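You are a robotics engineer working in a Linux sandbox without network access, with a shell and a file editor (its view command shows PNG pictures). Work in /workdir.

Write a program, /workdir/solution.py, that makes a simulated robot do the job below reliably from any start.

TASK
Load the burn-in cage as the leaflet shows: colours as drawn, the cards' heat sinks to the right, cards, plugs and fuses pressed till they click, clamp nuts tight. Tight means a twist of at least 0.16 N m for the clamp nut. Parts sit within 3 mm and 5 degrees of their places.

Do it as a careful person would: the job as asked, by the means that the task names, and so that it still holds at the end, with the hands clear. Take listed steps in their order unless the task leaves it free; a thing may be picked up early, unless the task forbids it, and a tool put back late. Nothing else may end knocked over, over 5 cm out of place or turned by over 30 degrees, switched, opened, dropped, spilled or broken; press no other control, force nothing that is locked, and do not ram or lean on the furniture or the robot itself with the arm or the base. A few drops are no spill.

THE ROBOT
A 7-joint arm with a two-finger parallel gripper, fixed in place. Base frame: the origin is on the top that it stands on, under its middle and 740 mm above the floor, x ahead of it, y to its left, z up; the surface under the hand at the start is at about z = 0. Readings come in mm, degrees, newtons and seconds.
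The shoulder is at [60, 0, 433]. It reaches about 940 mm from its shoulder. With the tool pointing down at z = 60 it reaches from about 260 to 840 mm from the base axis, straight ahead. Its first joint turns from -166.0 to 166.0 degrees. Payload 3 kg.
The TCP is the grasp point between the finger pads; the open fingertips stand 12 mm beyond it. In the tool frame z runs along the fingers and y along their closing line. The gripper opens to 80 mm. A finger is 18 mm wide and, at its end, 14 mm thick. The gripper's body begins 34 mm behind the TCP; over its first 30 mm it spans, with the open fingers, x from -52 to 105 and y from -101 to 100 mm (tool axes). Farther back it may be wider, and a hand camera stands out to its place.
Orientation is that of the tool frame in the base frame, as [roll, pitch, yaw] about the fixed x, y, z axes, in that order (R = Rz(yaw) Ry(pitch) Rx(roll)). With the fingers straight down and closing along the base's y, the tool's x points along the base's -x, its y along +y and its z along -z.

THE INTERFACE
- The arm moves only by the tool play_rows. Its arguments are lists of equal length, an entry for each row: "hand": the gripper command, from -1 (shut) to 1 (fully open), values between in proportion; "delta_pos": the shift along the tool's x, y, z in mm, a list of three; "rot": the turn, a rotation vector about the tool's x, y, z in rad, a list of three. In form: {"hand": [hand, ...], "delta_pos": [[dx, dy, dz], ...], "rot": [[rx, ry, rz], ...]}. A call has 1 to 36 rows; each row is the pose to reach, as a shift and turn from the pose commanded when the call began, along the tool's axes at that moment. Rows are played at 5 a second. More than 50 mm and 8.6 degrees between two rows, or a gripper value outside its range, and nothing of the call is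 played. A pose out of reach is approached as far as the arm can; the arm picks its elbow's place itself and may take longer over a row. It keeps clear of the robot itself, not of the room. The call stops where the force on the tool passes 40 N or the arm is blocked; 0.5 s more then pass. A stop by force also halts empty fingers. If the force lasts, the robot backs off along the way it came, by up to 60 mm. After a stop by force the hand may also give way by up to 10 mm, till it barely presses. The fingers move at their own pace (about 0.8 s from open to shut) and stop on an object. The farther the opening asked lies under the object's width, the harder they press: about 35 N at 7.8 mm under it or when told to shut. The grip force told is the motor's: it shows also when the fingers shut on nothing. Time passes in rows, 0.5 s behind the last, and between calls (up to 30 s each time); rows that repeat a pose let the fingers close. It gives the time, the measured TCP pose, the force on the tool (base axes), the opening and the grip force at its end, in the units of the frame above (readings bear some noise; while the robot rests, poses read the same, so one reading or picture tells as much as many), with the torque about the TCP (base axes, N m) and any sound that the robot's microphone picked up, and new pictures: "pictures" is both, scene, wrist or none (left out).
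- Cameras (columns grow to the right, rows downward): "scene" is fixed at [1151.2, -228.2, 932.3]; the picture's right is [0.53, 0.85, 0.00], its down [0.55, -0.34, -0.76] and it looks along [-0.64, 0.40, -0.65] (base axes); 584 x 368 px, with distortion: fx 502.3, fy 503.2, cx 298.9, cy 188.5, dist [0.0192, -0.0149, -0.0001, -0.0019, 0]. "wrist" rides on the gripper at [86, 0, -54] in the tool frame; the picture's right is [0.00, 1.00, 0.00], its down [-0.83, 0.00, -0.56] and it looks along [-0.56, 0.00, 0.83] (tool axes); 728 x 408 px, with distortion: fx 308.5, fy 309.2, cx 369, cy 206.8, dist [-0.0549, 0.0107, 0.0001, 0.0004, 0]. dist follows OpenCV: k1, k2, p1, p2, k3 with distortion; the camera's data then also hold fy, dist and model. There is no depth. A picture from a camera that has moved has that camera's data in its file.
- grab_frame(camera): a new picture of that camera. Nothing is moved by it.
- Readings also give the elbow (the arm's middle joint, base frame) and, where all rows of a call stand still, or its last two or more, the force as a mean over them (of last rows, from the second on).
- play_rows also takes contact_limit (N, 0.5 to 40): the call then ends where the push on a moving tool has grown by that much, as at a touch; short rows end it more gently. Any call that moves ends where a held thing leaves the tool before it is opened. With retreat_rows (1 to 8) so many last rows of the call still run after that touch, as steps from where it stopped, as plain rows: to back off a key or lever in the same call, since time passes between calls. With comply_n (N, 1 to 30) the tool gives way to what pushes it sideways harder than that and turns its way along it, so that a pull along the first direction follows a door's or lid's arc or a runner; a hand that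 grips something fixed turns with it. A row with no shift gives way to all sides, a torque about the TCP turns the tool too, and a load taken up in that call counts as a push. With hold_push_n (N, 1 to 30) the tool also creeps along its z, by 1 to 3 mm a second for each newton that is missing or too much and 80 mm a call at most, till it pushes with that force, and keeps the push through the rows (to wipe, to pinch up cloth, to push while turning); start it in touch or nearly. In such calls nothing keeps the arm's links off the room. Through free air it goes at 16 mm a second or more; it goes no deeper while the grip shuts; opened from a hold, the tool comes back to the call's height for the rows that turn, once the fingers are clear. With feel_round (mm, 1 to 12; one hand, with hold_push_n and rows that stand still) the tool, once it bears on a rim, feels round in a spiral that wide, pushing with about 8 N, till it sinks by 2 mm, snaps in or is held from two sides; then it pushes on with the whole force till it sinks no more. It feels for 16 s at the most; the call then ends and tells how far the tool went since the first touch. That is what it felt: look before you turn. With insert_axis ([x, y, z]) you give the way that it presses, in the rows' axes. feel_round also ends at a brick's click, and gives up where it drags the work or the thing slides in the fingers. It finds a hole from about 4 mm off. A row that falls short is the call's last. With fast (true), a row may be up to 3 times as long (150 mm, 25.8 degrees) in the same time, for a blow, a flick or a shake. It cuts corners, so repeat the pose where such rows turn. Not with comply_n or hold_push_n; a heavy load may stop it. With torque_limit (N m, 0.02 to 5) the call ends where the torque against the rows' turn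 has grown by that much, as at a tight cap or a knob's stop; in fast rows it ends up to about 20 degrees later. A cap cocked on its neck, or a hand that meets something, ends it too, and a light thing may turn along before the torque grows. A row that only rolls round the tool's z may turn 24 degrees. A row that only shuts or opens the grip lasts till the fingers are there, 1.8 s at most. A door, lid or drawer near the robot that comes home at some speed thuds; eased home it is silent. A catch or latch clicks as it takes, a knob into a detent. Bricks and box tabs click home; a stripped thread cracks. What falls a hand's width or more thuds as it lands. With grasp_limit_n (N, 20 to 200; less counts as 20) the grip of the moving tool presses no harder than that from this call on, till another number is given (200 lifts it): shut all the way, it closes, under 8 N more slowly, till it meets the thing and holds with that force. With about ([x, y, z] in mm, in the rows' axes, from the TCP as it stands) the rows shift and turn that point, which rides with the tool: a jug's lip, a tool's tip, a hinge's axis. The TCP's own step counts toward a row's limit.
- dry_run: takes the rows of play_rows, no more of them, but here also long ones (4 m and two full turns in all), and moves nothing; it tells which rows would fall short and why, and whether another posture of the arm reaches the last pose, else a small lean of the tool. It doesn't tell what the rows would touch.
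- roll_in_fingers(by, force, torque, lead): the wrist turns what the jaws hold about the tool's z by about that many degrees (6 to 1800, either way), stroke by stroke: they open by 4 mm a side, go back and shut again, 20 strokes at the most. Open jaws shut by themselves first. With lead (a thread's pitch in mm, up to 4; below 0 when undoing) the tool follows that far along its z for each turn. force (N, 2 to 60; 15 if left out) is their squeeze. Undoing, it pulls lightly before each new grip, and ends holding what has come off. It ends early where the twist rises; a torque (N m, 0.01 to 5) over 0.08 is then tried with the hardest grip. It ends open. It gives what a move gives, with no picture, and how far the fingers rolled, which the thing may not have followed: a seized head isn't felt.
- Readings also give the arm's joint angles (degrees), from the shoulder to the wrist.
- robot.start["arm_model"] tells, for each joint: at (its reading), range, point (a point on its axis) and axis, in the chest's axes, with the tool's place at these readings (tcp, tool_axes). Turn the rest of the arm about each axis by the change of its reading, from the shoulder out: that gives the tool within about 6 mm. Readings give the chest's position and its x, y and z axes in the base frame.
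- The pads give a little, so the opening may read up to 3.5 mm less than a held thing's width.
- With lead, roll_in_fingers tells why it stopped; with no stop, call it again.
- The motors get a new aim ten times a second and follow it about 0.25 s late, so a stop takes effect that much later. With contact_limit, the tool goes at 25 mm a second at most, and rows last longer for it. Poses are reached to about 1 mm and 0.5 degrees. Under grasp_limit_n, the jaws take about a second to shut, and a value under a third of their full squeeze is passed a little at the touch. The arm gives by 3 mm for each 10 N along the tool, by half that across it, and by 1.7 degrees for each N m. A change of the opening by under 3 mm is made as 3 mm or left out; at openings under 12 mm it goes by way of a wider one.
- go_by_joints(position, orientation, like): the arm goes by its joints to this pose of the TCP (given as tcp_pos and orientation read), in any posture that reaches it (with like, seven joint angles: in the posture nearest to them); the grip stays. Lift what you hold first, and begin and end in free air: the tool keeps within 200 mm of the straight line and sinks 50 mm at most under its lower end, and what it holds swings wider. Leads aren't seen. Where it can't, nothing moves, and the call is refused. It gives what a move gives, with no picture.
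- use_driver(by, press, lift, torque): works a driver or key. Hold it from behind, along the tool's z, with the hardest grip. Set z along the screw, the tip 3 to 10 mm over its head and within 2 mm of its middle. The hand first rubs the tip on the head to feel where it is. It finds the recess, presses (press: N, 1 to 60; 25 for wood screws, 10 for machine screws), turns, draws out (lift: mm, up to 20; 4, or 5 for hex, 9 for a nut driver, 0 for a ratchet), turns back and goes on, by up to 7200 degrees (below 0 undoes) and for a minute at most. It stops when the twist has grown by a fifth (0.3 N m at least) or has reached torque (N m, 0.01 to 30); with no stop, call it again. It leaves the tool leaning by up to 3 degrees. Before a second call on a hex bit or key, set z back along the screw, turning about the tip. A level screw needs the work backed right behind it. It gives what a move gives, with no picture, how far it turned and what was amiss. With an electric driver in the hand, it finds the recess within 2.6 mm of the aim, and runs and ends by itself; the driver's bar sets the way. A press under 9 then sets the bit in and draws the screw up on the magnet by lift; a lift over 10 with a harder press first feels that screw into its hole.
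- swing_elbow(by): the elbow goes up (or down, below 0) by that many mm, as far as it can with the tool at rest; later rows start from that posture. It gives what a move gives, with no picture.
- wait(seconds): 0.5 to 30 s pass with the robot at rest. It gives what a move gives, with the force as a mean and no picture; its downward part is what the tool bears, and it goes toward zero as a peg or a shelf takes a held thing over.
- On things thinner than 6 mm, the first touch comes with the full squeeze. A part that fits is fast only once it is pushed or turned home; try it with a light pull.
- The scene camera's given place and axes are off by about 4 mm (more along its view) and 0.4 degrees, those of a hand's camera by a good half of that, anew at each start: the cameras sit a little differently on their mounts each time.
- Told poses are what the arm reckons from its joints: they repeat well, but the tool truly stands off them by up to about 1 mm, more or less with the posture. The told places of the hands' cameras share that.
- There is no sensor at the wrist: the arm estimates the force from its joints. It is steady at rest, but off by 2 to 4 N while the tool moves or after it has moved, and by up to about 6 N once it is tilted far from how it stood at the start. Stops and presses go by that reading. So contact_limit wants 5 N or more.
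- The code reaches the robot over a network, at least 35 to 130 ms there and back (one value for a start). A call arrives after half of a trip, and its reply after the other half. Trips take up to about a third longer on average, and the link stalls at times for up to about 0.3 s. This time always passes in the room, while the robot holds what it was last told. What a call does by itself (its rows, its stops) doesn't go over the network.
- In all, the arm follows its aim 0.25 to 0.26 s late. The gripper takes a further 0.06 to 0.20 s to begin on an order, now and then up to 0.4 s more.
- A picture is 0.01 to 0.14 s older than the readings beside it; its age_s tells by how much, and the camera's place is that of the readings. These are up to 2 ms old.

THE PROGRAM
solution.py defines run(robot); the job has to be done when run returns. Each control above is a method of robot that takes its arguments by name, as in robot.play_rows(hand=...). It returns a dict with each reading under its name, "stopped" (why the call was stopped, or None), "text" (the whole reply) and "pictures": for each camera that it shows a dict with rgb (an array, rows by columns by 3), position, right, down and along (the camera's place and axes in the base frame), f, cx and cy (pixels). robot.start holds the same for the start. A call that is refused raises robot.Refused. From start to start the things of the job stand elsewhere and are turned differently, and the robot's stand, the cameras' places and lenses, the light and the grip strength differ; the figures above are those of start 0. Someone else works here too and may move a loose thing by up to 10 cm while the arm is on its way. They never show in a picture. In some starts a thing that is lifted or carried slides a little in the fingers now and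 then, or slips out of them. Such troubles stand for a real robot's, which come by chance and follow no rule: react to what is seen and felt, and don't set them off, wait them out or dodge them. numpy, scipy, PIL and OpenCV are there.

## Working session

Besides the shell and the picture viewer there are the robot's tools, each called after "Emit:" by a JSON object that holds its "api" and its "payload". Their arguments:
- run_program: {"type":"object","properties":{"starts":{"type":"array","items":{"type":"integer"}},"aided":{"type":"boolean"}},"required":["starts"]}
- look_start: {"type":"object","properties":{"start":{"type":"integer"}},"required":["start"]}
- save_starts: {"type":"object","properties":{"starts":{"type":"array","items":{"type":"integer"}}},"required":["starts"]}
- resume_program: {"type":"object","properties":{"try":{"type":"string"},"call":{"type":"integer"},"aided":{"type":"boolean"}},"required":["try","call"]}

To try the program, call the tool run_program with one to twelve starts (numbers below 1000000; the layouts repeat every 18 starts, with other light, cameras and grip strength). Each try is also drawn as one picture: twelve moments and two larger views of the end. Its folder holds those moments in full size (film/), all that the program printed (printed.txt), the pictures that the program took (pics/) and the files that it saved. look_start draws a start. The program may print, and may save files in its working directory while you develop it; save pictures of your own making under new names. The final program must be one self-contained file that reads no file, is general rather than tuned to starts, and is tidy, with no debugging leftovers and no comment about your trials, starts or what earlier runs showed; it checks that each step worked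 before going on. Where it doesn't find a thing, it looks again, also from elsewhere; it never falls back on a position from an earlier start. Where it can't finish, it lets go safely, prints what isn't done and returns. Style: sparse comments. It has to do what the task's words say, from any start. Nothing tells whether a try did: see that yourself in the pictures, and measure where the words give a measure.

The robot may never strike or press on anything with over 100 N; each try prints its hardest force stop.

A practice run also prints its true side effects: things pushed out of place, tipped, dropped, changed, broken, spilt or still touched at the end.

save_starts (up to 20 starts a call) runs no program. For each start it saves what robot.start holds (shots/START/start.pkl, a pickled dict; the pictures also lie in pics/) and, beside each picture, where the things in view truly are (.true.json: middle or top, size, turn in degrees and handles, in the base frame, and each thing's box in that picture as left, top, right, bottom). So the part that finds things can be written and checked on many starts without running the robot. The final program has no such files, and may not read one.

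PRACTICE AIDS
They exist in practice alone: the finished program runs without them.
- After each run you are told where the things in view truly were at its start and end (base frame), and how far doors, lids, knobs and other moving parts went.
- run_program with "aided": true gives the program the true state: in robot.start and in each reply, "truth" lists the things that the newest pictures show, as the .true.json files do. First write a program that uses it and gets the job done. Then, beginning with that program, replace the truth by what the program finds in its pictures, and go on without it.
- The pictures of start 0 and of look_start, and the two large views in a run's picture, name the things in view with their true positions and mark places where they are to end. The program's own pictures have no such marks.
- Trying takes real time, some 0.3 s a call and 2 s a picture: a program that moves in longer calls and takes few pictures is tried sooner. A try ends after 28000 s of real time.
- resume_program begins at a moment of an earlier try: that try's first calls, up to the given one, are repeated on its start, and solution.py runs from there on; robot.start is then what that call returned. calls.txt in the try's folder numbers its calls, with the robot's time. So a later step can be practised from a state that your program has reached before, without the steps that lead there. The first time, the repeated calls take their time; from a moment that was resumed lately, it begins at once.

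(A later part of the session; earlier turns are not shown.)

```bash
cd /workdir && cat src/a_geometry.py src/b_vision.py src/c_body.py
```

```text
"""Loads the burn-in cage as its leaflet shows: guides, cards, plugs, fuses, bar, nuts.

Lengths are in mm, angles in degrees. Poses are 4 x 4 matrices. The kit frame lies on the
table under the middle of the cage's board: x to the right, y toward the leaflet, z up.
"""
import copy
import functools
import itertools

import cv2
import numpy as np
from scipy.spatial.transform import Rotation

X, Y, Z = np.eye(3)


# ---------------------------------------------------------------- poses

def shift(x=0.0, y=0.0, z=0.0):
    T = np.eye(4)
    T[:3, 3] = x, y, z
    return T


def twist(vector):
    """A turn given as a rotation vector in degrees."""
    T = np.eye(4)
    T[:3, :3] = cv2.Rodrigues(np.radians(np.asarray(vector, float)))[0]
    return T


def turn(axis, degrees):
    return twist(axis * degrees)


def nudge(six):
    return shift(*six[:3]) @ twist(six[3:6])


def inverse(T):
    out = np.eye(4)
    out[:3, :3] = T[:3, :3].T
    out[:3, 3] = -T[:3, :3].T @ T[:3, 3]
    return out


def apply(T, points):
    return np.asarray(points, float) @ T[:3, :3].T + T[:3, 3]


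def rotation_of(T):
    return np.degrees(Rotation.from_matrix(T[:3, :3]).as_rotvec())


def heading(vector):
    return float(np.degrees(np.arctan2(vector[1], vector[0])))


def wrap(angle, period=360.0):
    return (angle + period / 2) % period - period / 2


def unit(v):
    return v / (np.linalg.norm(v, axis=-1, keepdims=True) + 1e-12)


def norm(v):
    return float(np.linalg.norm(v))


def gap(A, B):
    """Distance and angle between two poses."""
    return norm(A[:3, 3] - B[:3, 3]), norm(rotation_of(inverse(A) @ B))


def blend(A, B, t):
    T = A @ twist(rotation_of(inverse(A) @ B) * t)
    T[:3, 3] = A[:3, 3] + (B[:3, 3] - A[:3, 3]) * t
    return T


def tool_pose(reading):
    T = shift(*reading["tcp_pos"])
    T[:3, :3] = Rotation.from_euler("xyz", reading["orientation"], degrees=True).as_matrix()
    return T


def hand_down(point, yaw, lean=0.0):
    """Fingers down, the camera looking toward yaw; a lean above 0 lowers the camera's side."""
    return shift(*point) @ turn(Z, yaw) @ turn(Y, 180.0 - lean)


# ---------------------------------------------------------------- pictures and model fitting

class View:
    """A picture with its camera's pose in the frame that the caller works in."""

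    def __init__(self, picture, pose, tool=None, opening=80.0, gain=1.0):
        self.rgb = picture["rgb"].astype(np.float32) * np.float32(gain)
        self.pose, self.tool, self.opening = pose, tool, opening
        self.focal = np.array([picture["f"], picture.get("fy", picture["f"])], float)
        self.centre = np.array([picture["cx"], picture["cy"]], float)
        self.dist = np.array(picture.get("dist", np.zeros(5)), float)
        self.size = np.array(self.rgb.shape[1::-1])
        self.maps = {}
        self.free = np.ones(self.rgb.shape[:2], np.uint8)
        if tool is not None:
            self.hide_fingers()

    @staticmethod
    def told_pose(picture):
        u, _, v = np.linalg.svd(np.array([picture[k] for k in ("right", "down", "along")], float).T)
        T = shift(*picture["position"])
        T[:3, :3] = u @ v
        return T

    def hide_fingers(self):
        half = self.opening / 2
        pad = [(x, half + y, z) for x in (-10, 10) for y in (-1, 15.5) for z in (-8, 13)]
        shank = [(x, half + y, z) for x in (-12, 12) for y, z in ((8, -7), (16, -7), (12, -35), (28, -22), (28, -35))]
        for part, side in itertools.product((pad, shank), (1, -1)):
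            uv = self.project(apply(self.tool, np.array(part) * (1, side, 1)))
            cv2.fillConvexPoly(self.free, cv2.convexHull(np.round(uv).astype(np.int32)), 0)

    def hide_box(self, B):
        pixels = np.stack(np.meshgrid(*(np.arange(1.5, n, 4) for n in self.size)), -1)
        rays, eye = self.rays(pixels) @ B[:3, :3] + 1e-9, (self.pose[:3, 3] - B[:3, 3]) @ B[:3, :3]
        near, far = (-np.sign(rays) * B[3, :3] - eye) / rays, (np.sign(rays) * B[3, :3] - eye) / rays
        missed = (near.max(1).clip(0) > far.min(1)).reshape(pixels.shape[:2]).astype(np.uint8)
        self.free &= cv2.resize(cv2.erode(missed, None), tuple(map(int, self.size)), interpolation=cv2.INTER_NEAREST)

    def without(self, groups):
        """A copy in which the hull of each group of points is hidden."""
        other = copy.copy(self)
        other.free = self.free.copy()
        for points in groups:
            if ((points - self.pose[:3, 3]) @ self.pose[:3, 2]).min() > 20:
                cv2.fillConvexPoly(other.free, cv2.convexHull(np.round(self.project(points)).astype(np.int32)), 0)
        other.free = cv2.erode(other.free, np.ones((5, 5), np.uint8))
        return other

    def project(self, points, pose=None):
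        pose = self.pose if pose is None else pose
        q = (np.asarray(points, float) - pose[:3, 3]) @ pose[:3, :3]
        x, y = (np.clip(q[..., k] / np.maximum(q[..., 2], 1.0), -2.5, 2.5) for k in (0, 1))
        k1, k2, p1, p2, k3 = self.dist
        r2 = x * x + y * y
        g = 1 + r2 * (k1 + r2 * (k2 + r2 * k3))
        u = x * g + 2 * p1 * x * y + p2 * (r2 + 2 * x * x)
        v = y * g + p1 * (r2 + 2 * y * y) + 2 * p2 * x * y
        return np.stack([u, v], -1) * self.focal + self.centre

    def rays(self, uv):
        K = np.array([[self.focal[0], 0, self.centre[0]], [0, self.focal[1], self.centre[1]], [0, 0, 1]])
        flat = cv2.undistortPoints(np.asarray(uv, float).reshape(-1, 1, 2), K, self.dist).reshape(-1, 2)
        return np.c_[flat, np.ones(len(flat))] @ self.pose[:3, :3].T

    def shows(self, uv, margin=3):
        inside = np.all((uv >= margin) & (uv <= self.size - 1 - margin), -1)
        ij = np.clip(np.round(uv), 0, self.size - 1).astype(int)
        return inside & (self.free[ij[..., 1], ij[..., 0]] > 0)

    def map(self, tint):
        """A grey picture in which things of this tint stand out bright."""
        if tint not in self.maps:
            grey = np.ascontiguousarray(self.rgb @ np.array(CONTRASTS[tint], np.float32))
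            self.maps[tint] = cv2.GaussianBlur(grey, (0, 0), 1.0) if tint in ("cream", "white") else grey
        return self.maps[tint]

    def mask(self, tint):
        """How surely each pixel has this tint, from 0 to 1."""
        if (tint, "mask") not in self.maps:
            red, green, blue = cv2.split(cv2.GaussianBlur(self.rgb, (0, 0), 0.8))
            total = red + green + blue + 20
            verdure = (green - (red + blue) / 2) / (green + 8)
            if tint in ("light", "dark"):
                small = np.clip(cv2.resize(total, None, fx=0.25, fy=0.25, interpolation=cv2.INTER_AREA) / 3, 0, 255)
                around = 3.0 * cv2.resize(cv2.medianBlur(small.astype(np.uint8), 31), total.shape[::-1])
            masks = {
                "red": lambda: ramp((red - green) / total, 0.2, 0.3),
                "yellow": lambda: ramp((green - blue) / total, 0.12, 0.2) * ramp((red - green) / total, 0, 0.03),
                "blue": lambda: ramp((blue - red) / total, 0.14, 0.24),
                "cream": lambda: ramp((red - blue) / total, 0, 0.02) * ramp((red - blue) / total, 0.2, 0.12) * ramp(total, 130, 220),
                "light": lambda: ramp(total / around, 1.0, 1.2) * ramp(verdure, 0.1, 0.05),
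                "dark": lambda: ramp(total / around, 0.9, 0.65) * ramp(verdure, 0.12, 0.07),
                "green": lambda: ramp(verdure, 0.25, 0.4),
                "mat": lambda: ramp(verdure, 0.04, 0.13)}
            self.maps[tint, "mask"] = masks["cream" if tint == "white" else tint]().astype(np.float32)
        return self.maps[tint, "mask"]


CONTRASTS = {
    "dark": (0.6, -1.0, 0.0), "green": (-0.9, 1.0, 0.0), "hole": (-0.2, -0.2, -0.2), "light": (0.4, 0.0, 0.3),
    "red": (0.8, -0.9, 0.0), "yellow": (0.45, 0.35, -0.9), "blue": (-0.45, -0.45, 0.9),
    "cream": (1.1, -0.2, -0.8), "white": (1.1, -0.2, -0.8), "metal": (1.0, -1.1, 0.4),
}


def ramp(values, zero, one):
    return np.clip((values - zero) / (one - zero), 0, 1)


def sample(image, uv):
    uv = np.asarray(uv, np.float32)
    grid = uv.reshape(-1, uv.shape[-2], 2)
    out = cv2.remap(image, grid, None, cv2.INTER_LINEAR, borderMode=cv2.BORDER_REPLICATE)
    return out.reshape(uv.shape[:-1] + image.shape[2:])


def rectangle(x, y, half_x, half_y):
    return [(x - half_x, y - half_y), (x + half_x, y - half_y), (x + half_x, y + half_y), (x - half_x, y + half_y)]


def circle(x, y, radius, sides=12):
    return [(x + radius * np.cos(a), y + radius * np.sin(a)) for a in np.arange(sides) * 2 * np.pi / sides]


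class Shape:
    """Convex prisms whose faces carry the name of the contrast that they show in."""

    def __init__(self):
        self.corners = np.zeros((0, 3))
        self.faces, self.tints, self.edges, self.solids, self.roundings = [], [], [], [], []

    def add(self, outline, z0, z1, top=None, sides=None, bottom=None, solid=True, pose=np.eye(4), rounding=0.0):
        n, c, f = len(outline), len(self.corners), len(self.faces)
        points = [(x, y, z) for z in (z0, z1) for x, y in outline]
        self.corners = np.vstack([self.corners, apply(pose, points)])
        for i in range(n):
            j = (i + 1) % n
            self.faces.append((c + i, c + j, c + n + j))
            self.edges += [(c + i, c + j, f + i, f + n + 1), (c + n + i, c + n + j, f + i, f + n),
                           (c + j, c + n + j, f + i, f + j)]
        self.faces += [(c + n, c + n + 1, c + n + 2), (c + 2, c + 1, c)]
        self.tints += [sides] * n + [top, bottom]
        self.roundings += [rounding] * (n + 2)
        if solid:
            self.solids.append(slice(f, f + n + 2))
        return self

    def planes(self, corners):
        a, b, c = corners[np.array(self.faces).T]
        normals = unit(np.cross(b - a, c - a))
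        return normals, np.sum(normals * a, 1)

    def hides(self, corners, points, eye):
        normals, offsets = self.planes(corners)
        hidden = np.zeros(len(points), bool)
        for part in self.solids:
            depth = offsets[part] - 0.15 - points @ normals[part].T
            rate = (eye - points) @ normals[part].T
            t = depth / np.where(np.abs(rate) < 1e-9, 1e-9, rate)
            enter = np.where(rate < 0, t, 0).max(1).clip(0)
            hidden |= enter < np.where(rate >= 0, t, 1).min(1).clip(None, 1)
        return hidden

    def outline(self, corners, view, eye_pose, spacing):
        """Points on the borders of the tinted faces that face the camera."""
        eye = eye_pose[:3, 3]
        normals, offsets = self.planes(corners)
        facing = normals @ eye - offsets > 0
        pixels = view.project(corners, eye_pose)
        found = []
        for i, j, f, g in self.edges:
            for a, b in ((f, g), (g, f)):
                if facing[a] and self.tints[a] and not (facing[b] and self.tints[b] == self.tints[a]):
                    count = int(np.clip(norm(pixels[i] - pixels[j]) / spacing, 1, 40))
                    out = unit(normals[b] - normals[a] * (normals[a] @ normals[b]))
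                    inset = 0 * out
                    if self.roundings[a] and not facing[b]:
                        both = normals[a] + normals[b]
                        side = unit(np.cross(corners[j] - corners[i], corners[i] - eye))
                        inset = self.roundings[a] * (side * np.sign(side @ both) - both)
                    found += [(i, j, t, out, inset, self.tints[a]) for t in (np.arange(count) + 1) / (count + 1)]
        return [np.array(column) for column in zip(*found)]


class Edges:
    """The model's border points in one view, matched with the picture's edges."""

    def __init__(self, shape, corners, view, eye_pose, reach, blockers=(), spacing=4.0):
        self.view, self.expected, self.count = view, 0, 0
        found = shape.outline(corners, view, eye_pose, spacing)
        if not found:
            return
        self.i, self.j, self.t, out, self.inset, tint = found
        points = self.points(corners)
        uv = view.project(points, eye_pose)
        along = unit(view.project(points + 0.3 * unit(corners[self.j] - corners[self.i]), eye_pose) - uv)
        normal = along[:, ::-1] * (1, -1)
        normal *= np.sign(np.sum(normal * (view.project(points + 0.3 * out, eye_pose) - uv), 1))[:, None]
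        seen = view.shows(uv + 2 * normal) & view.shows(uv - 2 * normal)
        for other, its_corners in [(shape, corners), *blockers]:
            seen &= ~other.hides(its_corners, points - self.inset, eye_pose[:3, 3])
        steps = np.arange(-reach - 1.5, reach + 1.6, 0.5)
        lines = uv[:, None] + steps[:, None] * normal[:, None]
        fall = np.zeros((len(uv), len(steps) - 4), np.float32)
        for name in set(tint):
            mine, plain = tint == name, name == "any" or name == "white" and reach <= 3
            image = view.rgb if plain else view.map(name)
            profile = sum(sample(image, lines[mine] + s * along[mine, None]) for s in (-1, 0, 1)) / 3
            change = profile[:, :-4] - profile[:, 4:]
            fall[mine] = np.linalg.norm(change, axis=-1) / 2.5 if plain else change
        seen &= (tint != "any") | (reach <= 4)
        steps, rows = steps[2:-2], np.arange(len(uv))
        peaks = (fall[:, 1:-1] >= fall[:, :-2]) & (fall[:, 1:-1] > fall[:, 2:])
        best = np.argmax(peaks * fall[:, 1:-1] / (1 + (steps[1:-1] / reach) ** 2), 1) + 1
        a, b, c = (fall[rows, best + k] for k in (-1, 0, 1))
        offset = steps[best] + 0.25 * np.clip((a - c) / np.minimum(a - 2 * b + c, -1e-6), -1, 1)
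        keep = seen & peaks[rows, best - 1] & (b > 4)
        self.expected, self.count = int(seen.sum()), int(keep.sum())
        self.i, self.j, self.t, self.inset, self.normal = (a[keep] for a in (self.i, self.j, self.t, self.inset, normal))
        self.target = (uv + offset[:, None] * normal)[keep]
        self.weight = np.clip(b[keep] / 18, 0, 1)

    def points(self, corners):
        return corners[self.i] + self.t[:, None] * (corners[self.j] - corners[self.i]) + self.inset

    def misses(self, corners, eye_pose):
        return np.sum((self.view.project(self.points(corners), eye_pose) - self.target) * self.normal, 1)


def fit(shape, views, state, spread, reaches, blockers=()):
    """Fits numbers x, which are about 0 within spread, to the views' edges.

    state(x) gives the shape's corners and the views' camera poses. Returns x and the share of
    the model's visible border that lies on an edge.
    """
    spread = np.asarray(spread, float)
    x, share = np.zeros(len(spread)), 0.0
    for reach in reaches:
        corners, eyes = state(x)
        matches = [Edges(shape, corners, v, eye, reach, blockers) for v, eye in zip(views, eyes)]
        if sum(m.count for m in matches) < 8:
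            return x, 0.0

        def misses(x):
            corners, eyes = state(x)
            return np.concatenate([m.misses(corners, eye) for m, eye in zip(matches, eyes) if m.count])

        strength = np.concatenate([m.weight for m in matches if m.count])
        r = misses(x)
        J = np.stack([(misses(x + 0.01 * e) - r) / 0.01 for e in np.eye(len(x))], 1)
        step = np.zeros(len(x))
        for scale in np.geomspace(reach, max(0.15 * reach, 0.5), 5):
            w = strength / (1 + ((r + J @ step) / scale) ** 2) ** 2 / max(1.0, scale)
            step = -np.linalg.solve((J.T * w) @ J + np.diag(spread ** -2), (J.T * w) @ r + x / spread ** 2)
        x = x + step
        share = float(np.sum(np.abs(r + J @ step) < 1.0) / max(sum(m.expected for m in matches), 1))
    return x, share


# ---------------------------------------------------------------- the arm's kinematics and room

LINKS = [(0, 0, 0), (0, 0, -90), (0, 316, 90), (82.5, 0, 90), (-82.5, 384, -90), (0, 0, 90), (88, 0, 90)]
TOOL = shift(z=207.0) @ turn(Z, 135.0)
READ_SIGN = np.array([1, 1, 1, -1, 1, -1, 1])
READ_ZERO = np.array([0, 0, 0, 0, 0, 180, 45])
LINK_BOXES = [(1, (-55, -194, -55), (55, 55, 115)), (2, (-55, -55, -121), (130, 105, 55)),
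              (3, (-130, -55, -55), (55, 120, 105)), (4, (-55, -55, -265), (55, 75, -130)),
              (4, (-50, 30, -150), (50, 128, 52)), (5, (-48, -51, -44), (132, 80, 56))]


def link_frames(joints):
    """The frames of the seven joints and of the tool, from the shoulder, for joint readings."""
    T, frames = np.eye(4), []
    for (a, d, alpha), q in zip(LINKS, np.radians(READ_ZERO + READ_SIGN * np.asarray(joints))):
        c, s, ca, sa = np.cos(q), np.sin(q), np.cos(np.radians(alpha)), np.sin(np.radians(alpha))
        T = T @ np.array([[c, -s, 0, a], [s * ca, c * ca, -sa, -sa * d], [s * sa, c * sa, ca, ca * d], [0, 0, 0, 1]])
        frames.append(T)
    return frames + [T @ TOOL]


def postures(tool, limits, step=1.0):
    """Joint readings that reach a tool pose given from the shoulder, swept over the last joint."""
    last = tool @ inverse(TOOL)
    q7 = np.radians(READ_ZERO[6] + np.arange(limits[6, 0], limits[6, 1], step))
    x6 = np.outer(np.cos(q7), last[:3, 0]) - np.outer(np.sin(q7), last[:3, 1])
    y6 = np.tile(-last[:3, 2], (len(q7), 1))
    z6 = np.cross(x6, y6)
    wrist = last[:3, 3] - 88 * x6
    upper, fore, span = np.hypot(316, 82.5), np.hypot(384, 82.5), np.linalg.norm(wrist, axis=1)
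    found = []
    with np.errstate(invalid="ignore"):
        bend = np.arccos((upper ** 2 + fore ** 2 - span ** 2) / (2 * upper * fore))
        q4 = np.arctan2(316, 82.5) + np.arctan2(384, 82.5) + bend - 2 * np.pi
        slant = np.arccos((fore ** 2 + span ** 2 - upper ** 2) / (2 * fore * span)) + np.arctan2(82.5, 384)
        wx, wy = np.sum(wrist * x6, 1), np.sum(wrist * y6, 1)
        for side in (1, -1):
            q6 = np.arctan2(wx, wy) + side * np.arccos(span * np.cos(slant) / np.hypot(wx, wy))
            z5 = np.sin(q6)[:, None] * x6 + np.cos(q6)[:, None] * y6
            x5 = np.cos(q6)[:, None] * x6 - np.sin(q6)[:, None] * y6
            x4 = unit(z5 * np.sum(wrist * z5, 1)[:, None] - wrist)
            z4 = np.cross(x4, z5)
            q5 = np.arctan2(-np.sum(x5 * z4, 1), np.sum(x5 * x4, 1))
            z3 = np.sin(q4)[:, None] * x4 + np.cos(q4)[:, None] * z5
            x3 = np.cos(q4)[:, None] * x4 - np.sin(q4)[:, None] * z5
            for flip in (1, -1):
                q1, q2 = np.arctan2(flip * z3[:, 1], flip * z3[:, 0]), flip * np.arccos(z3[:, 2])
                z2 = np.c_[-np.sin(q1), np.cos(q1), 0 * q1]
                q3 = np.arctan2(np.sum(x3 * z2, 1), np.sum(x3 * np.cross(z2, z3), 1))
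                found.append(np.degrees(np.c_[q1, q2, q3, q4, q5, q6, q7]))
        joints = (np.vstack(found) - READ_ZERO) * READ_SIGN
        joints[:, 5] = wrap(joints[:, 5])
        return joints[np.all((joints >= limits[:, 0]) & (joints <= limits[:, 1]), 1)]


def box(low, high, pose=np.eye(4)):
    """A box as its pose with the half sizes in the last row."""
    low, high = np.array(low, float), np.array(high, float)
    B = pose @ shift(*(low + high) / 2)
    B[3, :3] = np.abs(high - low) / 2
    return B


def carry(T, boxes):
    boxes = np.array(boxes, float).reshape(-1, 4, 4)
    out = boxes.copy()
    out[:, :3] = T[:3, :3] @ boxes[:, :3]
    out[:, :3, 3] += T[:3, 3]
    return out


def clearance(first, second, each=False):
    """The least distance between two sets of boxes by separating axes, in all or to each of the second."""
    if not len(first) or not len(second):
        return 999.0
    A, B = first[:, None], second[None]
    R = np.swapaxes(A[..., :3, :3], -1, -2) @ B[..., :3, :3]
    t = np.einsum("...ji,...j->...i", A[..., :3, :3], B[..., :3, 3] - A[..., :3, 3])
    a, b = np.broadcast_arrays(A[..., 3, :3], B[..., 3, :3])
    S = np.abs(R)
    along_a = np.abs(t) - a - np.einsum("...ij,...j->...i", S, b)
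    along_b = np.abs(np.einsum("...ij,...i->...j", R, t)) - b - np.einsum("...ij,...i->...j", S, a)
    apart = np.maximum(along_a.max(-1), along_b.max(-1))
    near = apart < 40
    if near.any():
        R, S, t, a, b = R[near], S[near], t[near], a[near], b[near]
        p, q = [1, 2, 0], [2, 0, 1]
        across = (np.abs(t[:, q, None] * R[:, p] - t[:, p, None] * R[:, q])
                  - a[:, p, None] * S[:, q] - a[:, q, None] * S[:, p]
                  - b[:, None, p] * S[:, :, q] - b[:, None, q] * S[:, :, p])
        across = np.where(S < 0.999, across / np.sqrt(np.maximum(1 - R * R, 1e-4)), -999)
        apart[near] = np.maximum(apart[near], across.max((1, 2)))
    return apart.min(0) if each else float(apart.min())


def finger_boxes(opening):
    h = opening / 2
    parts = [((-9, h, -7), (9, h + 14, 10)), ((-7, h, 10), (7, h + 14, 12)),
             ((-10, h + 8, -15), (10, h + 21, -7)), ((-11, h + 12, -35), (11, h + 27, -15))]
    return np.array([box(np.multiply(low, (1, s, 1)), np.multiply(high, (1, s, 1))) for low, high in parts for s in (1, -1)])


HAND_BOXES = np.array([
    box((-19, -101, -44), (19, 101, -34)), box((-23, -103, -70), (23, 103, -44)), box((-29, -103, -118), (29, 103, -70)),
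    box((-53, -17, -84), (-23, 17, -45)), box((-14, -14, -14), (14, 14, 14), shift(95, 0, -67) @ turn(Y, -34)),
    box((25, -7, -103), (85, 7, -70)), box((-46, -96, -165), (46, 96, -115))])


def arm_boxes(frames):
    return np.array([box(low, high, frames[k]) for k, low, high in LINK_BOXES])
```

```bash
cd /workdir && cat src/d_kit.py src/e_arm.py src/f_find.py
```

```text
# ---------------------------------------------------------------- the kit

COLOURS = ("red", "yellow", "blue")
SLOTS = 32.0 * (np.arange(6) - 2.5)
MAT, BOARD_EDGE = (-390.0, 390.0, -110.0, 190.0), (-123.0, 123.0, -93.0, 93.0)
MAT_Z, BOARD_Z, SOCKET_Z, PIN_Z, STUD_Z = 8.0, 32.4, 41.3, 53.0, 131.0
CARD_Y, PLUG_Y, FUSE_Y, GUIDE_YS = 37.0, -40.0, -75.0, (-5.0, 79.0)
FUSE_XS, POST_XS = (-45.3, 45.3), (-108.0, 108.0)

BOARD = Shape().add(rectangle(0, 0, 123, 93), MAT_Z, 31).add(rectangle(0, 0, 120, 90), 30, BOARD_Z, "green")
for _x in SLOTS:
    BOARD.add(rectangle(_x, PLUG_Y, 10.4, 14.4), BOARD_Z, SOCKET_Z, "dark", "dark")
    BOARD.add(rectangle(_x, CARD_Y, 4.5, 26.9), BOARD_Z, SOCKET_Z, "dark", "dark")
for _x in POST_XS:
    BOARD.add(circle(_x, CARD_Y, 6.5, 6), BOARD_Z, STUD_Z)

GROUND_BOXES = np.array([box((-1500, -1500, -100), (1500, 1500, 0)), box((MAT[0], MAT[2], -1), (MAT[1], MAT[3], MAT_Z))])
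CAGE_BOXES = np.array(
    [box((-124, -94, 0), (124, 94, BOARD_Z)), box((-91, -55, 0), (91, -25, SOCKET_Z)), box((-85, 10, 0), (85, 64, SOCKET_Z))]
    + [box((x + 11.5 * s, FUSE_Y - 8, 0), (x + 22 * s, FUSE_Y + 8, SOCKET_Z)) for x in FUSE_XS for s in (1, -1)]
    + [box((x - 7, CARD_Y - 7, 0), (x + 7, CARD_Y + 7, 114)) for x in POST_XS]
    + [box((x - 3, CARD_Y - 3, 0), (x + 3, CARD_Y + 3, STUD_Z)) for x in POST_XS]
    + [box((x - 3, y - 3, 0), (x + 3, y + 3, PIN_Z)) for x in (-104, 104) for y in GUIDE_YS])

# The robot's plate and the pole on it, and its foot and column, in the base frame.
STAND_BOXES = np.array([box((-208, -128, 60), (153, 223, 101)), box((-198, 120, 100), (-110, 210, 125)),
                        box((-186, 133, 100), (-122, 197, 1100)), box((-125, -125, 0), (125, 125, 60))])
TRUNK_BOXES = np.array([box((-100, -100, 100), (135, 100, 240)), box((-10, -75, 240), (130, 75, 490))])


def inside(points, window):
    """How far points lie inside a window (x0, x1, y0, y1)."""
    x, y = points[..., 0], points[..., 1]
    return np.minimum(np.minimum(x - window[0], window[1] - x), np.minimum(y - window[2], window[3] - y))


def ground(points, blur=0.1):
    return MAT_Z * ramp(inside(points, MAT), -blur, blur) + (BOARD_Z - MAT_Z) * ramp(inside(points, BOARD_EDGE), -blur, blur)


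def leaflet_boxes(sheet, half_width=215.0, front=3.0):
    """The leaflet on its stand; the sheet's frame has x along its foot and y up its face."""
    return np.array([box((-half_width, 0, -150), (half_width, 302, front), sheet)])


def rest(height, axis=X, angle=0):
    """A part's pose over the point of the ground under its middle."""
    return shift(z=height) @ turn(axis, angle)


class Grip:
    """A way to hold a part: the tool's pose in the part's frame and the width between the pads."""

    def __init__(self, pose, width, cost, final):
        self.pose, self.width, self.cost, self.final = pose, width, cost, final


def grips(point, closing, width, down, leans, depth, cost=0.0, final=True):
    """Grips whose pads cover a point, with the fingertips that much deeper along down."""
    found = []
    for side, lean in itertools.product((1, -1), leans):
        along = apply(turn(closing, lean), down)
        pose = shift(*np.add(point, down * depth) - 12 * along)
        pose[:3, :3] = np.c_[np.cross(side * closing, along), side * closing, along]
        found.append(Grip(pose, width, cost, final))
    return found


def both_ways(*angles):
    return [0] + [sign * angle for angle in angles for sign in (1, -1)]


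class Kind:
    """A sort of part, told in its own frame, which has the kit's axes when the part is seated.

    same: turns that change nothing. flip: a turn that only the marks (tint, points) tell.
    clear: its height over the seat when it is just clear of the cage. proud: that height
    when it is set in but not yet pressed or screwed home.
    """

    def __init__(self, name, shape, boxes, rests, grips, same=(), flip=None, marks=None, clear=0.0, proud=0.0, colour=None):
        self.name, self.shape, self.rests, self.grips, self.colour = name, shape, rests, grips, colour
        self.boxes = np.array([box(low, high) for low, high in boxes])
        self.same, self.flip, self.marks, self.clear, self.proud = [np.eye(4), *same], flip, marks, clear, proud
        self.label = f"{colour} {name}" if colour else name
        self.clicks = name in ("card", "plug", "fuse")
        self.freed = proud if name == "fuse" else 0.0

    def span(self, direction):
        return float(np.ptp(self.shape.corners @ direction))


class Part:
    def __init__(self, kind, pose, score=1.0):
        self.kind, self.pose, self.score = kind, pose, score
        self.home = self.seated = False

    @property
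    def blocker(self):
        return self.kind.shape, apply(self.pose, self.kind.shape.corners)

    @property
    def boxes(self):
        return carry(self.pose, self.kind.boxes)


def guide_kind():
    shape = Shape().add(rectangle(0, 0, 112, 6), -25, 25, "light")
    for x in (-104, 104):
        shape.add(circle(x, 0, 3), 24, 25, "hole", solid=False)
    for x in SLOTS:
        shape.add(rectangle(x, 3.6, 3.5, 2.4), 24, 25, "hole", solid=False)
    ways = grips((0, 0, 19), Y, 12, -Z, both_ways(10, 20), 8) + grips((0, 0, 20), Y, 12, -Z, both_ways(10, 20), 4.5, 1)
    marks = "hole", [(x + dx, y, 25.2) for x in SLOTS for dx in (-1.5, 1.5) for y in (2.5, 4.5)]
    return Kind("guide", shape, [((-112, -6, -25), (112, 6, 25))], [rest(25)], ways, flip=turn(Z, 180), marks=marks, clear=21)


def card_kind(colour):
    shape = Shape().add(rectangle(0, 0, 6, 20), 24, 40, colour, colour, rounding=1.5)
    shape.add(rectangle(0, 0, 0.8, 40), -30, 30, None, "any").add(rectangle(0, 0, 0.8, 25), -40, -30)
    shape.add(rectangle(5, -8.5, 4, 12.5), -18, 10, solid=False)
    boxes = [((-6, -20, 24), (6, 20, 40)), ((-1, -40, -30), (1, 40, 30)), ((-1, -25, -40), (1, 25, -30)), ((0, -25, -22), (10, 30, 12))]
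    ways = grips((0, 0, 33), X, 12, -Z, both_ways(12), 6) + grips((0, 0, 36), Y, 40, -Z, both_ways(12, 22, 32, 42), 4.5, 3)
    for y in (0, -9, 9):
        ways += grips((0, y, 35), X, 12, -Z, both_ways(12, 22), 4, 0.5 + abs(y) / 9)
    marks = "metal", [(x, y, 10.2) for y in np.linspace(-19, 0, 8) for x in (5.5, 7.5)]
    return Kind("card", shape, boxes, [rest(42)], ways, flip=turn(Z, 180), marks=marks, clear=39, proud=5.5, colour=colour)


def plug_kind(colour):
    shape = Shape().add(rectangle(0, 0, 8, 12), 5, 15, colour, colour, rounding=1.2)
    shape.add(rectangle(0, 0, 8, 12), -15, 5, None, "white", "white", rounding=1.2)
    ways = grips((0, 0, 11), X, 16, -Z, [0, 8, 14, 20, 26], 3.5) + grips((0, 0, 9), Y, 24, -Z, both_ways(18), 5, 0, False)
    ways += grips((2, 0, 0), Y, 24, -X, both_ways(20), 5, 0, False) + grips((2, 0, 0), Z, 30, -X, both_ways(20), 5, 0, False)
    ways += grips((6, 0, 0), Y, 24, -X, [0], 4, 2, False) + grips((6, 0, 0), Z, 30, -X, [0], 4, 2, False)
    ways += grips((3, 0, 8), Y, 24, -X, [-27, -33, -40, -46, -52], 4.5, 0, False)
    ways += grips((0, 6, 8), X, 16, -Y, [0, 20, 33, 45, 52], 5, 0, False) + grips((0, 6, 0), Z, 30, -Y, [0], 5, 0, False)
    ways += grips((0, 0, -9), Y, 24, Z, [0, 30, 42, 52], 5, 0, False)
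    return Kind("plug", shape, [((-8, -12, -15), (8, 12, 15))], [rest(15), rest(8, Y, 90), rest(12, X, 90)], ways,
                [turn(Z, 180)], clear=7, proud=1.5, colour=colour)


def fuse_kind():
    shape = Shape().add(circle(0, 0, 5), -12, 12, None, "cream", pose=turn(Y, 90))
    for z in (-19, 12):
        shape.add(circle(0, 0, 5.15), z, z + 7, pose=turn(Y, 90))
    ways = grips((0, 0, 0), X, 38, -Z, [0], 1.5) + grips((0, 0, 0), Y, 10, -Z, [0], 2.6, 1)
    for x in (0, -8, 8, -14, 14):
        ways += grips((x, 0, 0), Y, 10, -Z, [0], 3.2, abs(x) / 8, False)[:1]
    same = [turn(X, roll) @ turn(Z, yaw) for roll in both_ways(12, 18, 23) for yaw in (0, 180)]
    return Kind("fuse", shape, [((-19, -5.1, -5.1), (19, 5.1, 5.1))], [rest(5.15)], ways, same[1:], clear=8, proud=5)


def bar_kind():
    shape = Shape().add(rectangle(0, 0, 120, 9), -4, 4, "light")
    for x in POST_XS:
        shape.add(circle(x, 0, 3.5), 3, 4, "hole", solid=False)
    ways = []
    for x in (0, -25, 25, -50, 50):
        ways += grips((x, 0, 0.5), Y, 18, -Z, both_ways(8) if x else [0], 3.3, abs(x) / 12)
    return Kind("bar", shape, [((-120, -9, -4), (120, 9, 4))], [rest(12), rest(4)], ways, [turn(Z, 180)], clear=17)


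def nut_kind():
    shape = Shape().add(circle(0, 0, 12), -3, 7, "dark", "dark", "dark").add(circle(0, 0, 2.9), 6, 7, "hole", solid=False)
    shape.add(circle(0, 0, 6.5), -7, -3, None, "yellow", "yellow")
    flat = apply(turn(Z, 15), X)
    ways = grips((0, 0, 3), flat, 23.2, -Z, [0], 4.5)[:1] + grips((0, 0, 3), flat, 23.2, -Z, [15, 30, 45, 90, 135, 180], 4, 0, False)
    marks = "yellow", [(x, y, -7.2) for x, y in circle(0, 0, 4.7)]
    return Kind("nut", shape, [((-11, -11, -3), (11, 11, 7)), ((-6, -6, -7), (6, 6, -3))], [rest(7), rest(12, X, 90)], ways,
                [turn(Z, a) for a in range(30, 360, 30)], shift(z=4) @ turn(X, 180), marks, clear=9, proud=7)


GUIDE, FUSE, BAR, NUT = guide_kind(), fuse_kind(), bar_kind(), nut_kind()
CARDS, PLUGS = {c: card_kind(c) for c in COLOURS}, {c: plug_kind(c) for c in COLOURS}


def seats(card_colours, plug_colours):
    """The leaflet's steps in their order: a kind of part and its place."""
    steps = [(GUIDE, shift(0, y, 57.4) @ turn(Z, yaw)) for y, yaw in zip(GUIDE_YS, (0, 180))]
    steps += [(CARDS[c], shift(x, CARD_Y, 74)) for c, x in zip(card_colours, SLOTS)]
    steps += [(PLUGS[c], shift(x, PLUG_Y, 50.4)) for c, x in zip(plug_colours, SLOTS)]
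    steps += [(FUSE, shift(x, FUSE_Y, 39.4)) for x in FUSE_XS]
    return steps + [(BAR, shift(0, CARD_Y, 118))] + [(NUT, shift(x, CARD_Y, 129)) for x in POST_XS]


# ---------------------------------------------------------------- moving the arm

class Trouble(Exception):
    """A step did not work out."""


class Arm:
    """Moves the tool in the kit frame and keeps the hand and the links off known things."""

    def __init__(self, robot):
        self.robot, self.reading = robot, robot.start
        model = robot.start["arm_model"]
        self.limits = np.array(model["range"], float)
        self.shoulder_in_base = shift(*np.add(robot.start["chest position"], model["point"][0]))
        self.base, self.aim = np.eye(4), tool_pose(robot.start)
        self.mount = shift(86, 0, -54) @ twist((-26.8, -26.8, 87.1))
        self.width, self.gain, self.clicks = 80.0, 1.0, 0
        self.fixtures, self.parts = {}, []
        self.held, self.hold = None, None

    def move_frame(self, origin):
        self.base, self.aim = inverse(origin) @ self.base, inverse(origin) @ self.aim

    @property
    def pose(self):
        return self.base @ tool_pose(self.reading)

    @property
    def joints(self):
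        return np.array(self.reading["joint angles"], float)

    @property
    def shoulder(self):
        return self.base @ self.shoulder_in_base

    def call(self, control, **arguments):
        self.reading = getattr(self.robot, control)(**arguments)
        sounds = " ".join(line for line in self.reading["text"].splitlines() if line.startswith("heard"))
        self.clicks += "snap" in sounds or "click" in sounds
        return self.reading["stopped"]

    # -- what is free

    def obstacles(self, without=None):
        groups = [carry(self.base, STAND_BOXES), *self.fixtures.values()]
        groups += [p.boxes for p in self.parts if p is not without and p is not self.held]
        return np.concatenate(groups)

    def hand_boxes(self, tool):
        groups = [HAND_BOXES, finger_boxes(self.reading["opening"])]
        if self.held:
            groups.append(carry(inverse(self.hold), self.held.kind.boxes))
        return carry(tool, np.concatenate(groups))

    def room_at(self, joints, obstacles):
        frames = [self.shoulder @ f for f in link_frames(joints)]
        obstacles = np.concatenate([obstacles, GROUND_BOXES])
        hand = clearance(self.hand_boxes(frames[-1]), np.concatenate([obstacles, carry(self.base, TRUNK_BOXES)]))
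        return min(hand, clearance(arm_boxes(frames), obstacles))

    def posture(self, tool, near=None):
        """The best joint angles for a tool pose and how awkward they are, or None."""
        Q = postures(inverse(self.shoulder) @ tool, self.limits, 2.0)
        margins = np.minimum(Q - self.limits[:, 0], self.limits[:, 1] - Q)
        margins[:, 3] = np.minimum(3 * margins[:, 3], Q[:, 3] - 35)
        keep = (margins.min(1) > 4) & (np.abs(Q[:, 2]) < 75)
        if not keep.any():
            return None
        Q, margins = Q[keep], margins[keep]
        awkward = np.sum(np.clip(1 - margins / 20, 0, None) ** 2, 1) * 4 + (Q[:, 2] / 25) ** 2 + (Q[:, 4] / 90) ** 2
        best = np.argmin(awkward + (0 if near is None else np.sum(((Q - near) / 30) ** 2, 1)))
        return Q[best], float(awkward[best])

    # -- straight moves

    def play(self, poses, **options):
        rows = [inverse(self.aim) @ p for p in poses]
        start = self.aim
        why = self.call(
            "play_rows", hand=[float(np.clip(self.width / 40 - 1, -1, 1))] * len(rows), delta_pos=[r[:3, 3].tolist() for r in rows],
            rot=[np.radians(rotation_of(r)).tolist() for r in rows], **options)
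        self.aim = poses[-1]
        way = poses[-1][:3, 3] - start[:3, 3]
        if why and "row's line" in why and norm(way) > 0.5:
            self.aim = blend(start, poses[-1], (self.pose[:3, 3] - start[:3, 3]) @ way / (way @ way))
        elif why or {"hold_push_n", "comply_n"} & set(options):
            self.aim = self.pose
        return not why

    def line(self, goal, step=25.0, rest=1, **options):
        """Goes straight to a pose; tells whether it got there without a stop."""
        distance, angle = gap(self.aim, goal)
        count = int(np.ceil(max(min(distance / step, 36 - rest), distance / 45, angle / 6, 1)))
        if count + rest > 36:
            return self.line(blend(self.aim, goal, 0.5), step, 0, **options) and self.line(goal, step, rest, **options)
        return self.play([blend(self.aim, goal, (k + 1) / count) for k in range(count)] + [goal] * rest, **options)

    def grip(self, width, **options):
        self.width = width
        self.play([self.aim], **options)
        return self.reading["opening"]

    # -- long moves

    def path_is_free(self, a, b, obstacles, margin):
        ends = min(self.room_at(q, obstacles) for q in (a, b))
        steps = np.linspace(0, 1, int(np.abs(b - a).max() / 3) + 3)[1:-1]
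        return all(self.room_at(a + (b - a) * t, obstacles) >= min(margin, ends - 1) for t in steps)

    def raised(self, joints, height):
        if not height:
            return joints
        tool = self.shoulder @ link_frames(joints)[-1]
        inward = unit((self.shoulder[:3, 3] - tool[:3, 3]) * (1, 1, 0))
        for sideways in (0, 0.3, -0.3, -0.6):
            found = self.posture(shift(*(Z + sideways * inward) * height) @ tool, joints)
            if found and np.abs(found[0] - joints).max() < 60:
                return found[0]
        return None

    def route(self, goal):
        """Postures that lead to the goal's, by way of higher ones where that is needed."""
        start, obstacles = self.joints, self.obstacles()
        heights = sorted(itertools.product((0, 50, 110, 190, 280), repeat=2), key=sum)
        ups = {h: self.raised(start, h) for h in {pair[0] for pair in heights}}
        downs = {h: self.raised(goal, h) for h in ups}
        for margin, (up, down) in itertools.product((25, 12), heights):
            if ups[up] is None or downs[down] is None:
                continue
            nodes = [start] + [ups[up]] * bool(up) + [downs[down]] * bool(down) + [goal]
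            if all(self.room_at(q, obstacles) >= margin for q in nodes[1:-1]) and all(
                    self.path_is_free(a, b, obstacles, margin) for a, b in zip(nodes, nodes[1:])):
                return nodes
        raise Trouble("no free way for the arm")

    def swing(self, a, b, goal=None):
        """Moves by the joints, in pieces over which the tool goes almost straight."""
        first, middle, last = (self.shoulder @ link_frames(q)[-1] for q in (a, (a + b) / 2, b))
        if norm(middle[:3, 3] - (first[:3, 3] + last[:3, 3]) / 2) < 20 and np.abs(b - a).max() < 120:
            goal = last if goal is None else goal
            T = inverse(self.base) @ goal
            angles = Rotation.from_matrix(T[:3, :3]).as_euler("xyz", degrees=True)
            try:
                why = self.call("go_by_joints", position=T[:3, 3].tolist(), orientation=angles.tolist(), like=b.tolist())
            except self.robot.Refused:
                if np.abs(b - a).max() < 15:
                    raise Trouble("a move was refused") from None
            else:
                self.aim = self.pose if why else goal
                if why:
                    raise Trouble("a move was stopped")
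                return
        self.swing(a, (a + b) / 2)
        self.swing((a + b) / 2, b, goal)

    def travel(self, goal, near=None):
        found = self.posture(goal, near)
        if not found:
            raise Trouble("a place is out of reach")
        nodes = self.route(found[0])
        for a, b in zip(nodes, nodes[1:]):
            self.swing(a, b, goal if b is nodes[-1] else None)

    # -- pictures

    def look(self, goal=None, step=25.0):
        """Takes a picture, here or at the end of a straight move."""
        if not (self.play([self.aim], pictures="wrist") if goal is None else self.line(goal, step, 2, pictures="wrist")):
            raise Trouble("a move was stopped")
        view = View(self.reading["pictures"]["wrist"], self.pose @ self.mount, self.pose, self.reading["opening"], self.gain)
        view.hide_box(carry(self.base, STAND_BOXES)[0])
        return view

    def look_at(self, point, distance, yaws=range(0, 360, 30), leans=(-30, -15, 0), square=0.0):
        """Points the hand's camera at a place from the handiest of these sides and takes a picture."""
        obstacles, options = self.obstacles(), []
        for yaw, (rank, lean) in itertools.product(yaws, enumerate(leans)):
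            tool = hand_down((0, 0, 0), yaw, lean)
            tool = shift(*(point - apply(tool @ self.mount, distance * Z))) @ tool
            found = self.posture(tool)
            if found:
                options.append((found[1] + rank + np.abs(found[0] - self.joints).max() / 60 + square * abs(tool[1, 1]), tool, found[0]))
        for _, tool, joints in sorted(options, key=lambda option: option[0]):
            if self.room_at(joints, obstacles) > 25:
                self.travel(tool, joints)
                return self.look()
        return None


# ---------------------------------------------------------------- finding the board and the leaflet

def level_grid(window, step, z):
    xs, ys = np.meshgrid(np.arange(window[0], window[1], step), np.arange(window[2], window[3], step))
    return np.stack([xs, ys, np.full(xs.shape, float(z))], -1)


def vote(views, points, tints):
    """For each tint, how well the views agree that these points have it, from -1 to 1."""
    sums, count = {tint: 0 for tint in tints}, np.zeros(points.shape[:-1], np.float32)
    for view in views:
        uv = view.project(points)
        depth = (points - view.pose[:3, 3]) @ view.pose[:3, 2]
        weight = (view.shows(uv) * (depth > 20) * ramp(-unit(points - view.pose[:3, 3])[..., 2], 0.3, 0.9) ** 2).astype(np.float32)
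        count += weight
        for tint in tints:
            sums[tint] = sums[tint] + weight * (2 * sample(view.mask(tint), uv) - 1)
    return {tint: sums[tint] / (count + 0.02) for tint in tints}


def find_board(views, centre, span, step):
    """The board's rough pose, from the dark green of the board on the light green of the mat."""
    window = (centre[0] - span, centre[0] + span, centre[1] - span, centre[1] + span)
    layers = []
    for z, tint, (x0, x1, y0, y1) in ((MAT_Z, "mat", MAT), (BOARD_Z, "green", (-120, 120, -90, 90))):
        seen = vote(views, level_grid(window, step, z), [tint])[tint]
        layers.append((seen, np.array([(x0, y0), (x1, y0), (x1, y1), (x0, y1)])))
    half, best = int(480 / step), (-np.inf, None)
    for yaw in np.arange(0, 360, 3.0):
        score = 0
        for seen, corners in layers:
            stencil = np.zeros((2 * half + 1, 2 * half + 1), np.float32)
            for border, value in ((30, -1), (0, 1)):
                outline = (corners + border * np.sign(corners)) @ turn(Z, yaw)[:2, :2].T / step + half
                cv2.fillConvexPoly(stencil, np.round(outline * 16).astype(np.int32), value, shift=4)
            score = score + cv2.filter2D(seen, -1, stencil / np.abs(stencil).sum(), borderType=cv2.BORDER_CONSTANT)
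        _, top, _, (i, j) = cv2.minMaxLoc(score)
        if top > best[0]:
            best = top, shift(window[0] + i * step, window[2] + j * step) @ turn(Z, yaw)
    return best


def fit_board(views, spread, reaches, blockers=(), mount_spread=None):
    """The board's pose near the frame's origin and, if asked, the error of the camera's mount."""
    spread = list(spread) + list(mount_spread or [])

    def state(x):
        error = nudge(x[6:]) if mount_spread else np.eye(4)
        return apply(nudge(x), BOARD.corners), [v.pose @ error for v in views]

    x, share = fit(BOARD, views, state, spread, reaches, blockers)
    return nudge(x), nudge(x[6:]) if mount_spread else None, share


def locate_kit(arm):
    """Moves the working frame onto the board and calibrates the hand's camera on it."""
    def reframe(origin, views):
        arm.move_frame(origin)
        for view in views:
            view.pose = inverse(origin) @ view.pose
            view.tool = None if view.tool is None else inverse(origin) @ view.tool

    arm.fixtures = {"unknown": np.array([box((-2000, -2000, -100), (2000, 2000, 240))])}
    views = []
    for bearing in (None, 0, 45, -45, 90, -90):
        if bearing is not None:
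            view = arm.look_at(apply(arm.base @ turn(Z, bearing), 480 * X), 470, leans=(-15, 0))
            views += [view] if view else []
        picture = arm.robot.grab_frame(camera="scene")["pictures"]["scene"]
        score, origin = find_board(views + [View(picture, arm.base @ View.told_pose(picture))], apply(arm.base, 200 * X), 1000, 6.0)
        if score < 0.5:
            continue
        reframe(origin, views)
        view = arm.look_at(BOARD_Z * Z, 380, leans=(-15, 0, -30))
        if view:
            views.append(view)
            reframe(find_board([view], (0, 0), 500, 4.0)[1], views)
            origin, _, share = fit_board([view], (10, 10, 3, 0.01, 0.01, 3), (12, 9, 6, 4, 3, 2))
            if share > 0.45:
                break
    else:
        raise Trouble("the cage's board was not found")
    reframe(shift(*origin[:2, 3]) @ turn(Z, heading(origin[:, 0])), views)
    sheet = shift(0, 200) @ turn(X, 60)
    arm.fixtures = {"cage": CAGE_BOXES, "unknown": np.array([box((-520, -260, 0), (520, 240, 120))]),
                    "leaflet": leaflet_boxes(sheet, 310, 15)}
    views = views[-1:]
    first = heading(-views[0].tool[:, 0])
    for offset, distance, leans in ((90, 250, (-30, -15)), (180, 290, (0, -15)), (270, 250, (-30, -15)), (0, 270, (10, 0))):
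        view = arm.look_at(BOARD_Z * Z, distance, first + offset + np.array([0, -25, 25]), leans)
        views += [view] if view else []
    origin, error, share = fit_board(views, (5, 5, 0.01, 0.01, 0.01, 2), (12, 9, 7, 5, 4, 3, 2, 2), mount_spread=(4, 4, 4, 1, 1, 1))
    if share < 0.5 or len(views) < 3:
        raise Trouble("the hand's camera could not be calibrated")
    arm.mount = arm.mount @ error
    for view in views:
        view.pose = view.pose @ error
    reframe(shift(*origin[:2, 3]) @ turn(Z, heading(origin[:, 0])), views)
    balance_colours(arm, views)
    return views


def balance_colours(arm, views):
    """Takes out the light's strength and cast, with the mat as the reference."""
    points = level_grid(MAT, 6, MAT_Z).reshape(-1, 3)
    points = points[inside(points, BOARD_EDGE) < -15]
    colours = []
    for view in views:
        uv = view.project(points)
        on_mat = view.shows(uv) & (sample(view.mask("mat") - view.mask("green"), uv) > 0.3)
        colours.append(sample(view.rgb, uv)[on_mat])
    arm.gain = np.array([96, 115, 101]) / np.median(np.vstack(colours), 0)
    for view in views:
        view.rgb, view.maps = view.rgb * np.float32(arm.gain), {}


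def sheet_pose(x, y, yaw):
    """The leaflet's frame from the place of its drawing, the one headed 'from above'."""
    return shift(x, y, 42) @ turn(Z, yaw) @ turn(X, 60) @ shift(-102, -48.5)


def find_leaflet(views):
    """The leaflet's pose, or None."""
    green = [(x, y) for x in np.linspace(-41, 41, 7) for y in (-31.5, -7.5)] + [(x, y) for x in (-39, 39) for y in (-20, 3, 23)]
    paper = [(x, y) for x in np.linspace(-42, 42, 5) for y in (-39, 39)] + [(x, y) for x in (-50, 50) for y in (-30, -10, 10, 30)]
    probes = np.array([(102 + x, 48.5 + y, 0) for x, y in green + paper])
    weights = np.r_[np.ones(len(green)) / len(green), -np.ones(len(paper)) / len(paper)] / 2
    places, best = level_grid((-320, 340, 215, 330), 4, 0).reshape(-1, 1, 3), (0.45, None)
    for yaw in (-12, -6, 0, 6, 12):
        scores = vote(views, places + apply(sheet_pose(0, 0, yaw), probes), ["mat"])["mat"] @ weights
        if scores.max() > best[0]:
            best = scores.max(), np.r_[places[np.argmax(scores), 0, :2], yaw]
    if best[1] is None:
        return None
    drawing = Shape().add(rectangle(102, 48.5, 46, 34.8), -1, 0, "hole", solid=False)
    x, share = fit(drawing, views, lambda x: (apply(sheet_pose(*best[1] + x), drawing.corners), [v.pose for v in views]),
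                   (4, 4, 4), (6, 4, 3, 2), [(BOARD, BOARD.corners)])
    return sheet_pose(*best[1] + x) if share > 0.4 else None


def read_colours(view, sheet):
    """The cards' and the plugs' colours from left to right, or None if one of them is unclear."""
    rows = []
    for heights in ((56.5, 67), (31, 36)):
        spots = np.array([[(102 + x * 11.8 / 32 + dx, y + dy, 0) for y in heights for dx in (-0.8, 0.8) for dy in (-0.8, 0.8)] for x in SLOTS])
        uv = view.project(apply(sheet, spots))
        red, green, blue = np.median(sample(view.rgb, uv), 1).T
        marks = np.array([red - 1.6 * green, np.minimum(red, green) - 1.3 * blue, blue - 1.3 * green]) / (red + green + blue + 20)
        ranked = np.sort(marks, 0)
        if not view.shows(uv).all() or ranked[-1].min() < 0.03 or (ranked[-1] - ranked[-2]).min() < 0.08:
            return None
        rows.append([COLOURS[k] for k in np.argmax(marks, 0)])
    return rows
```

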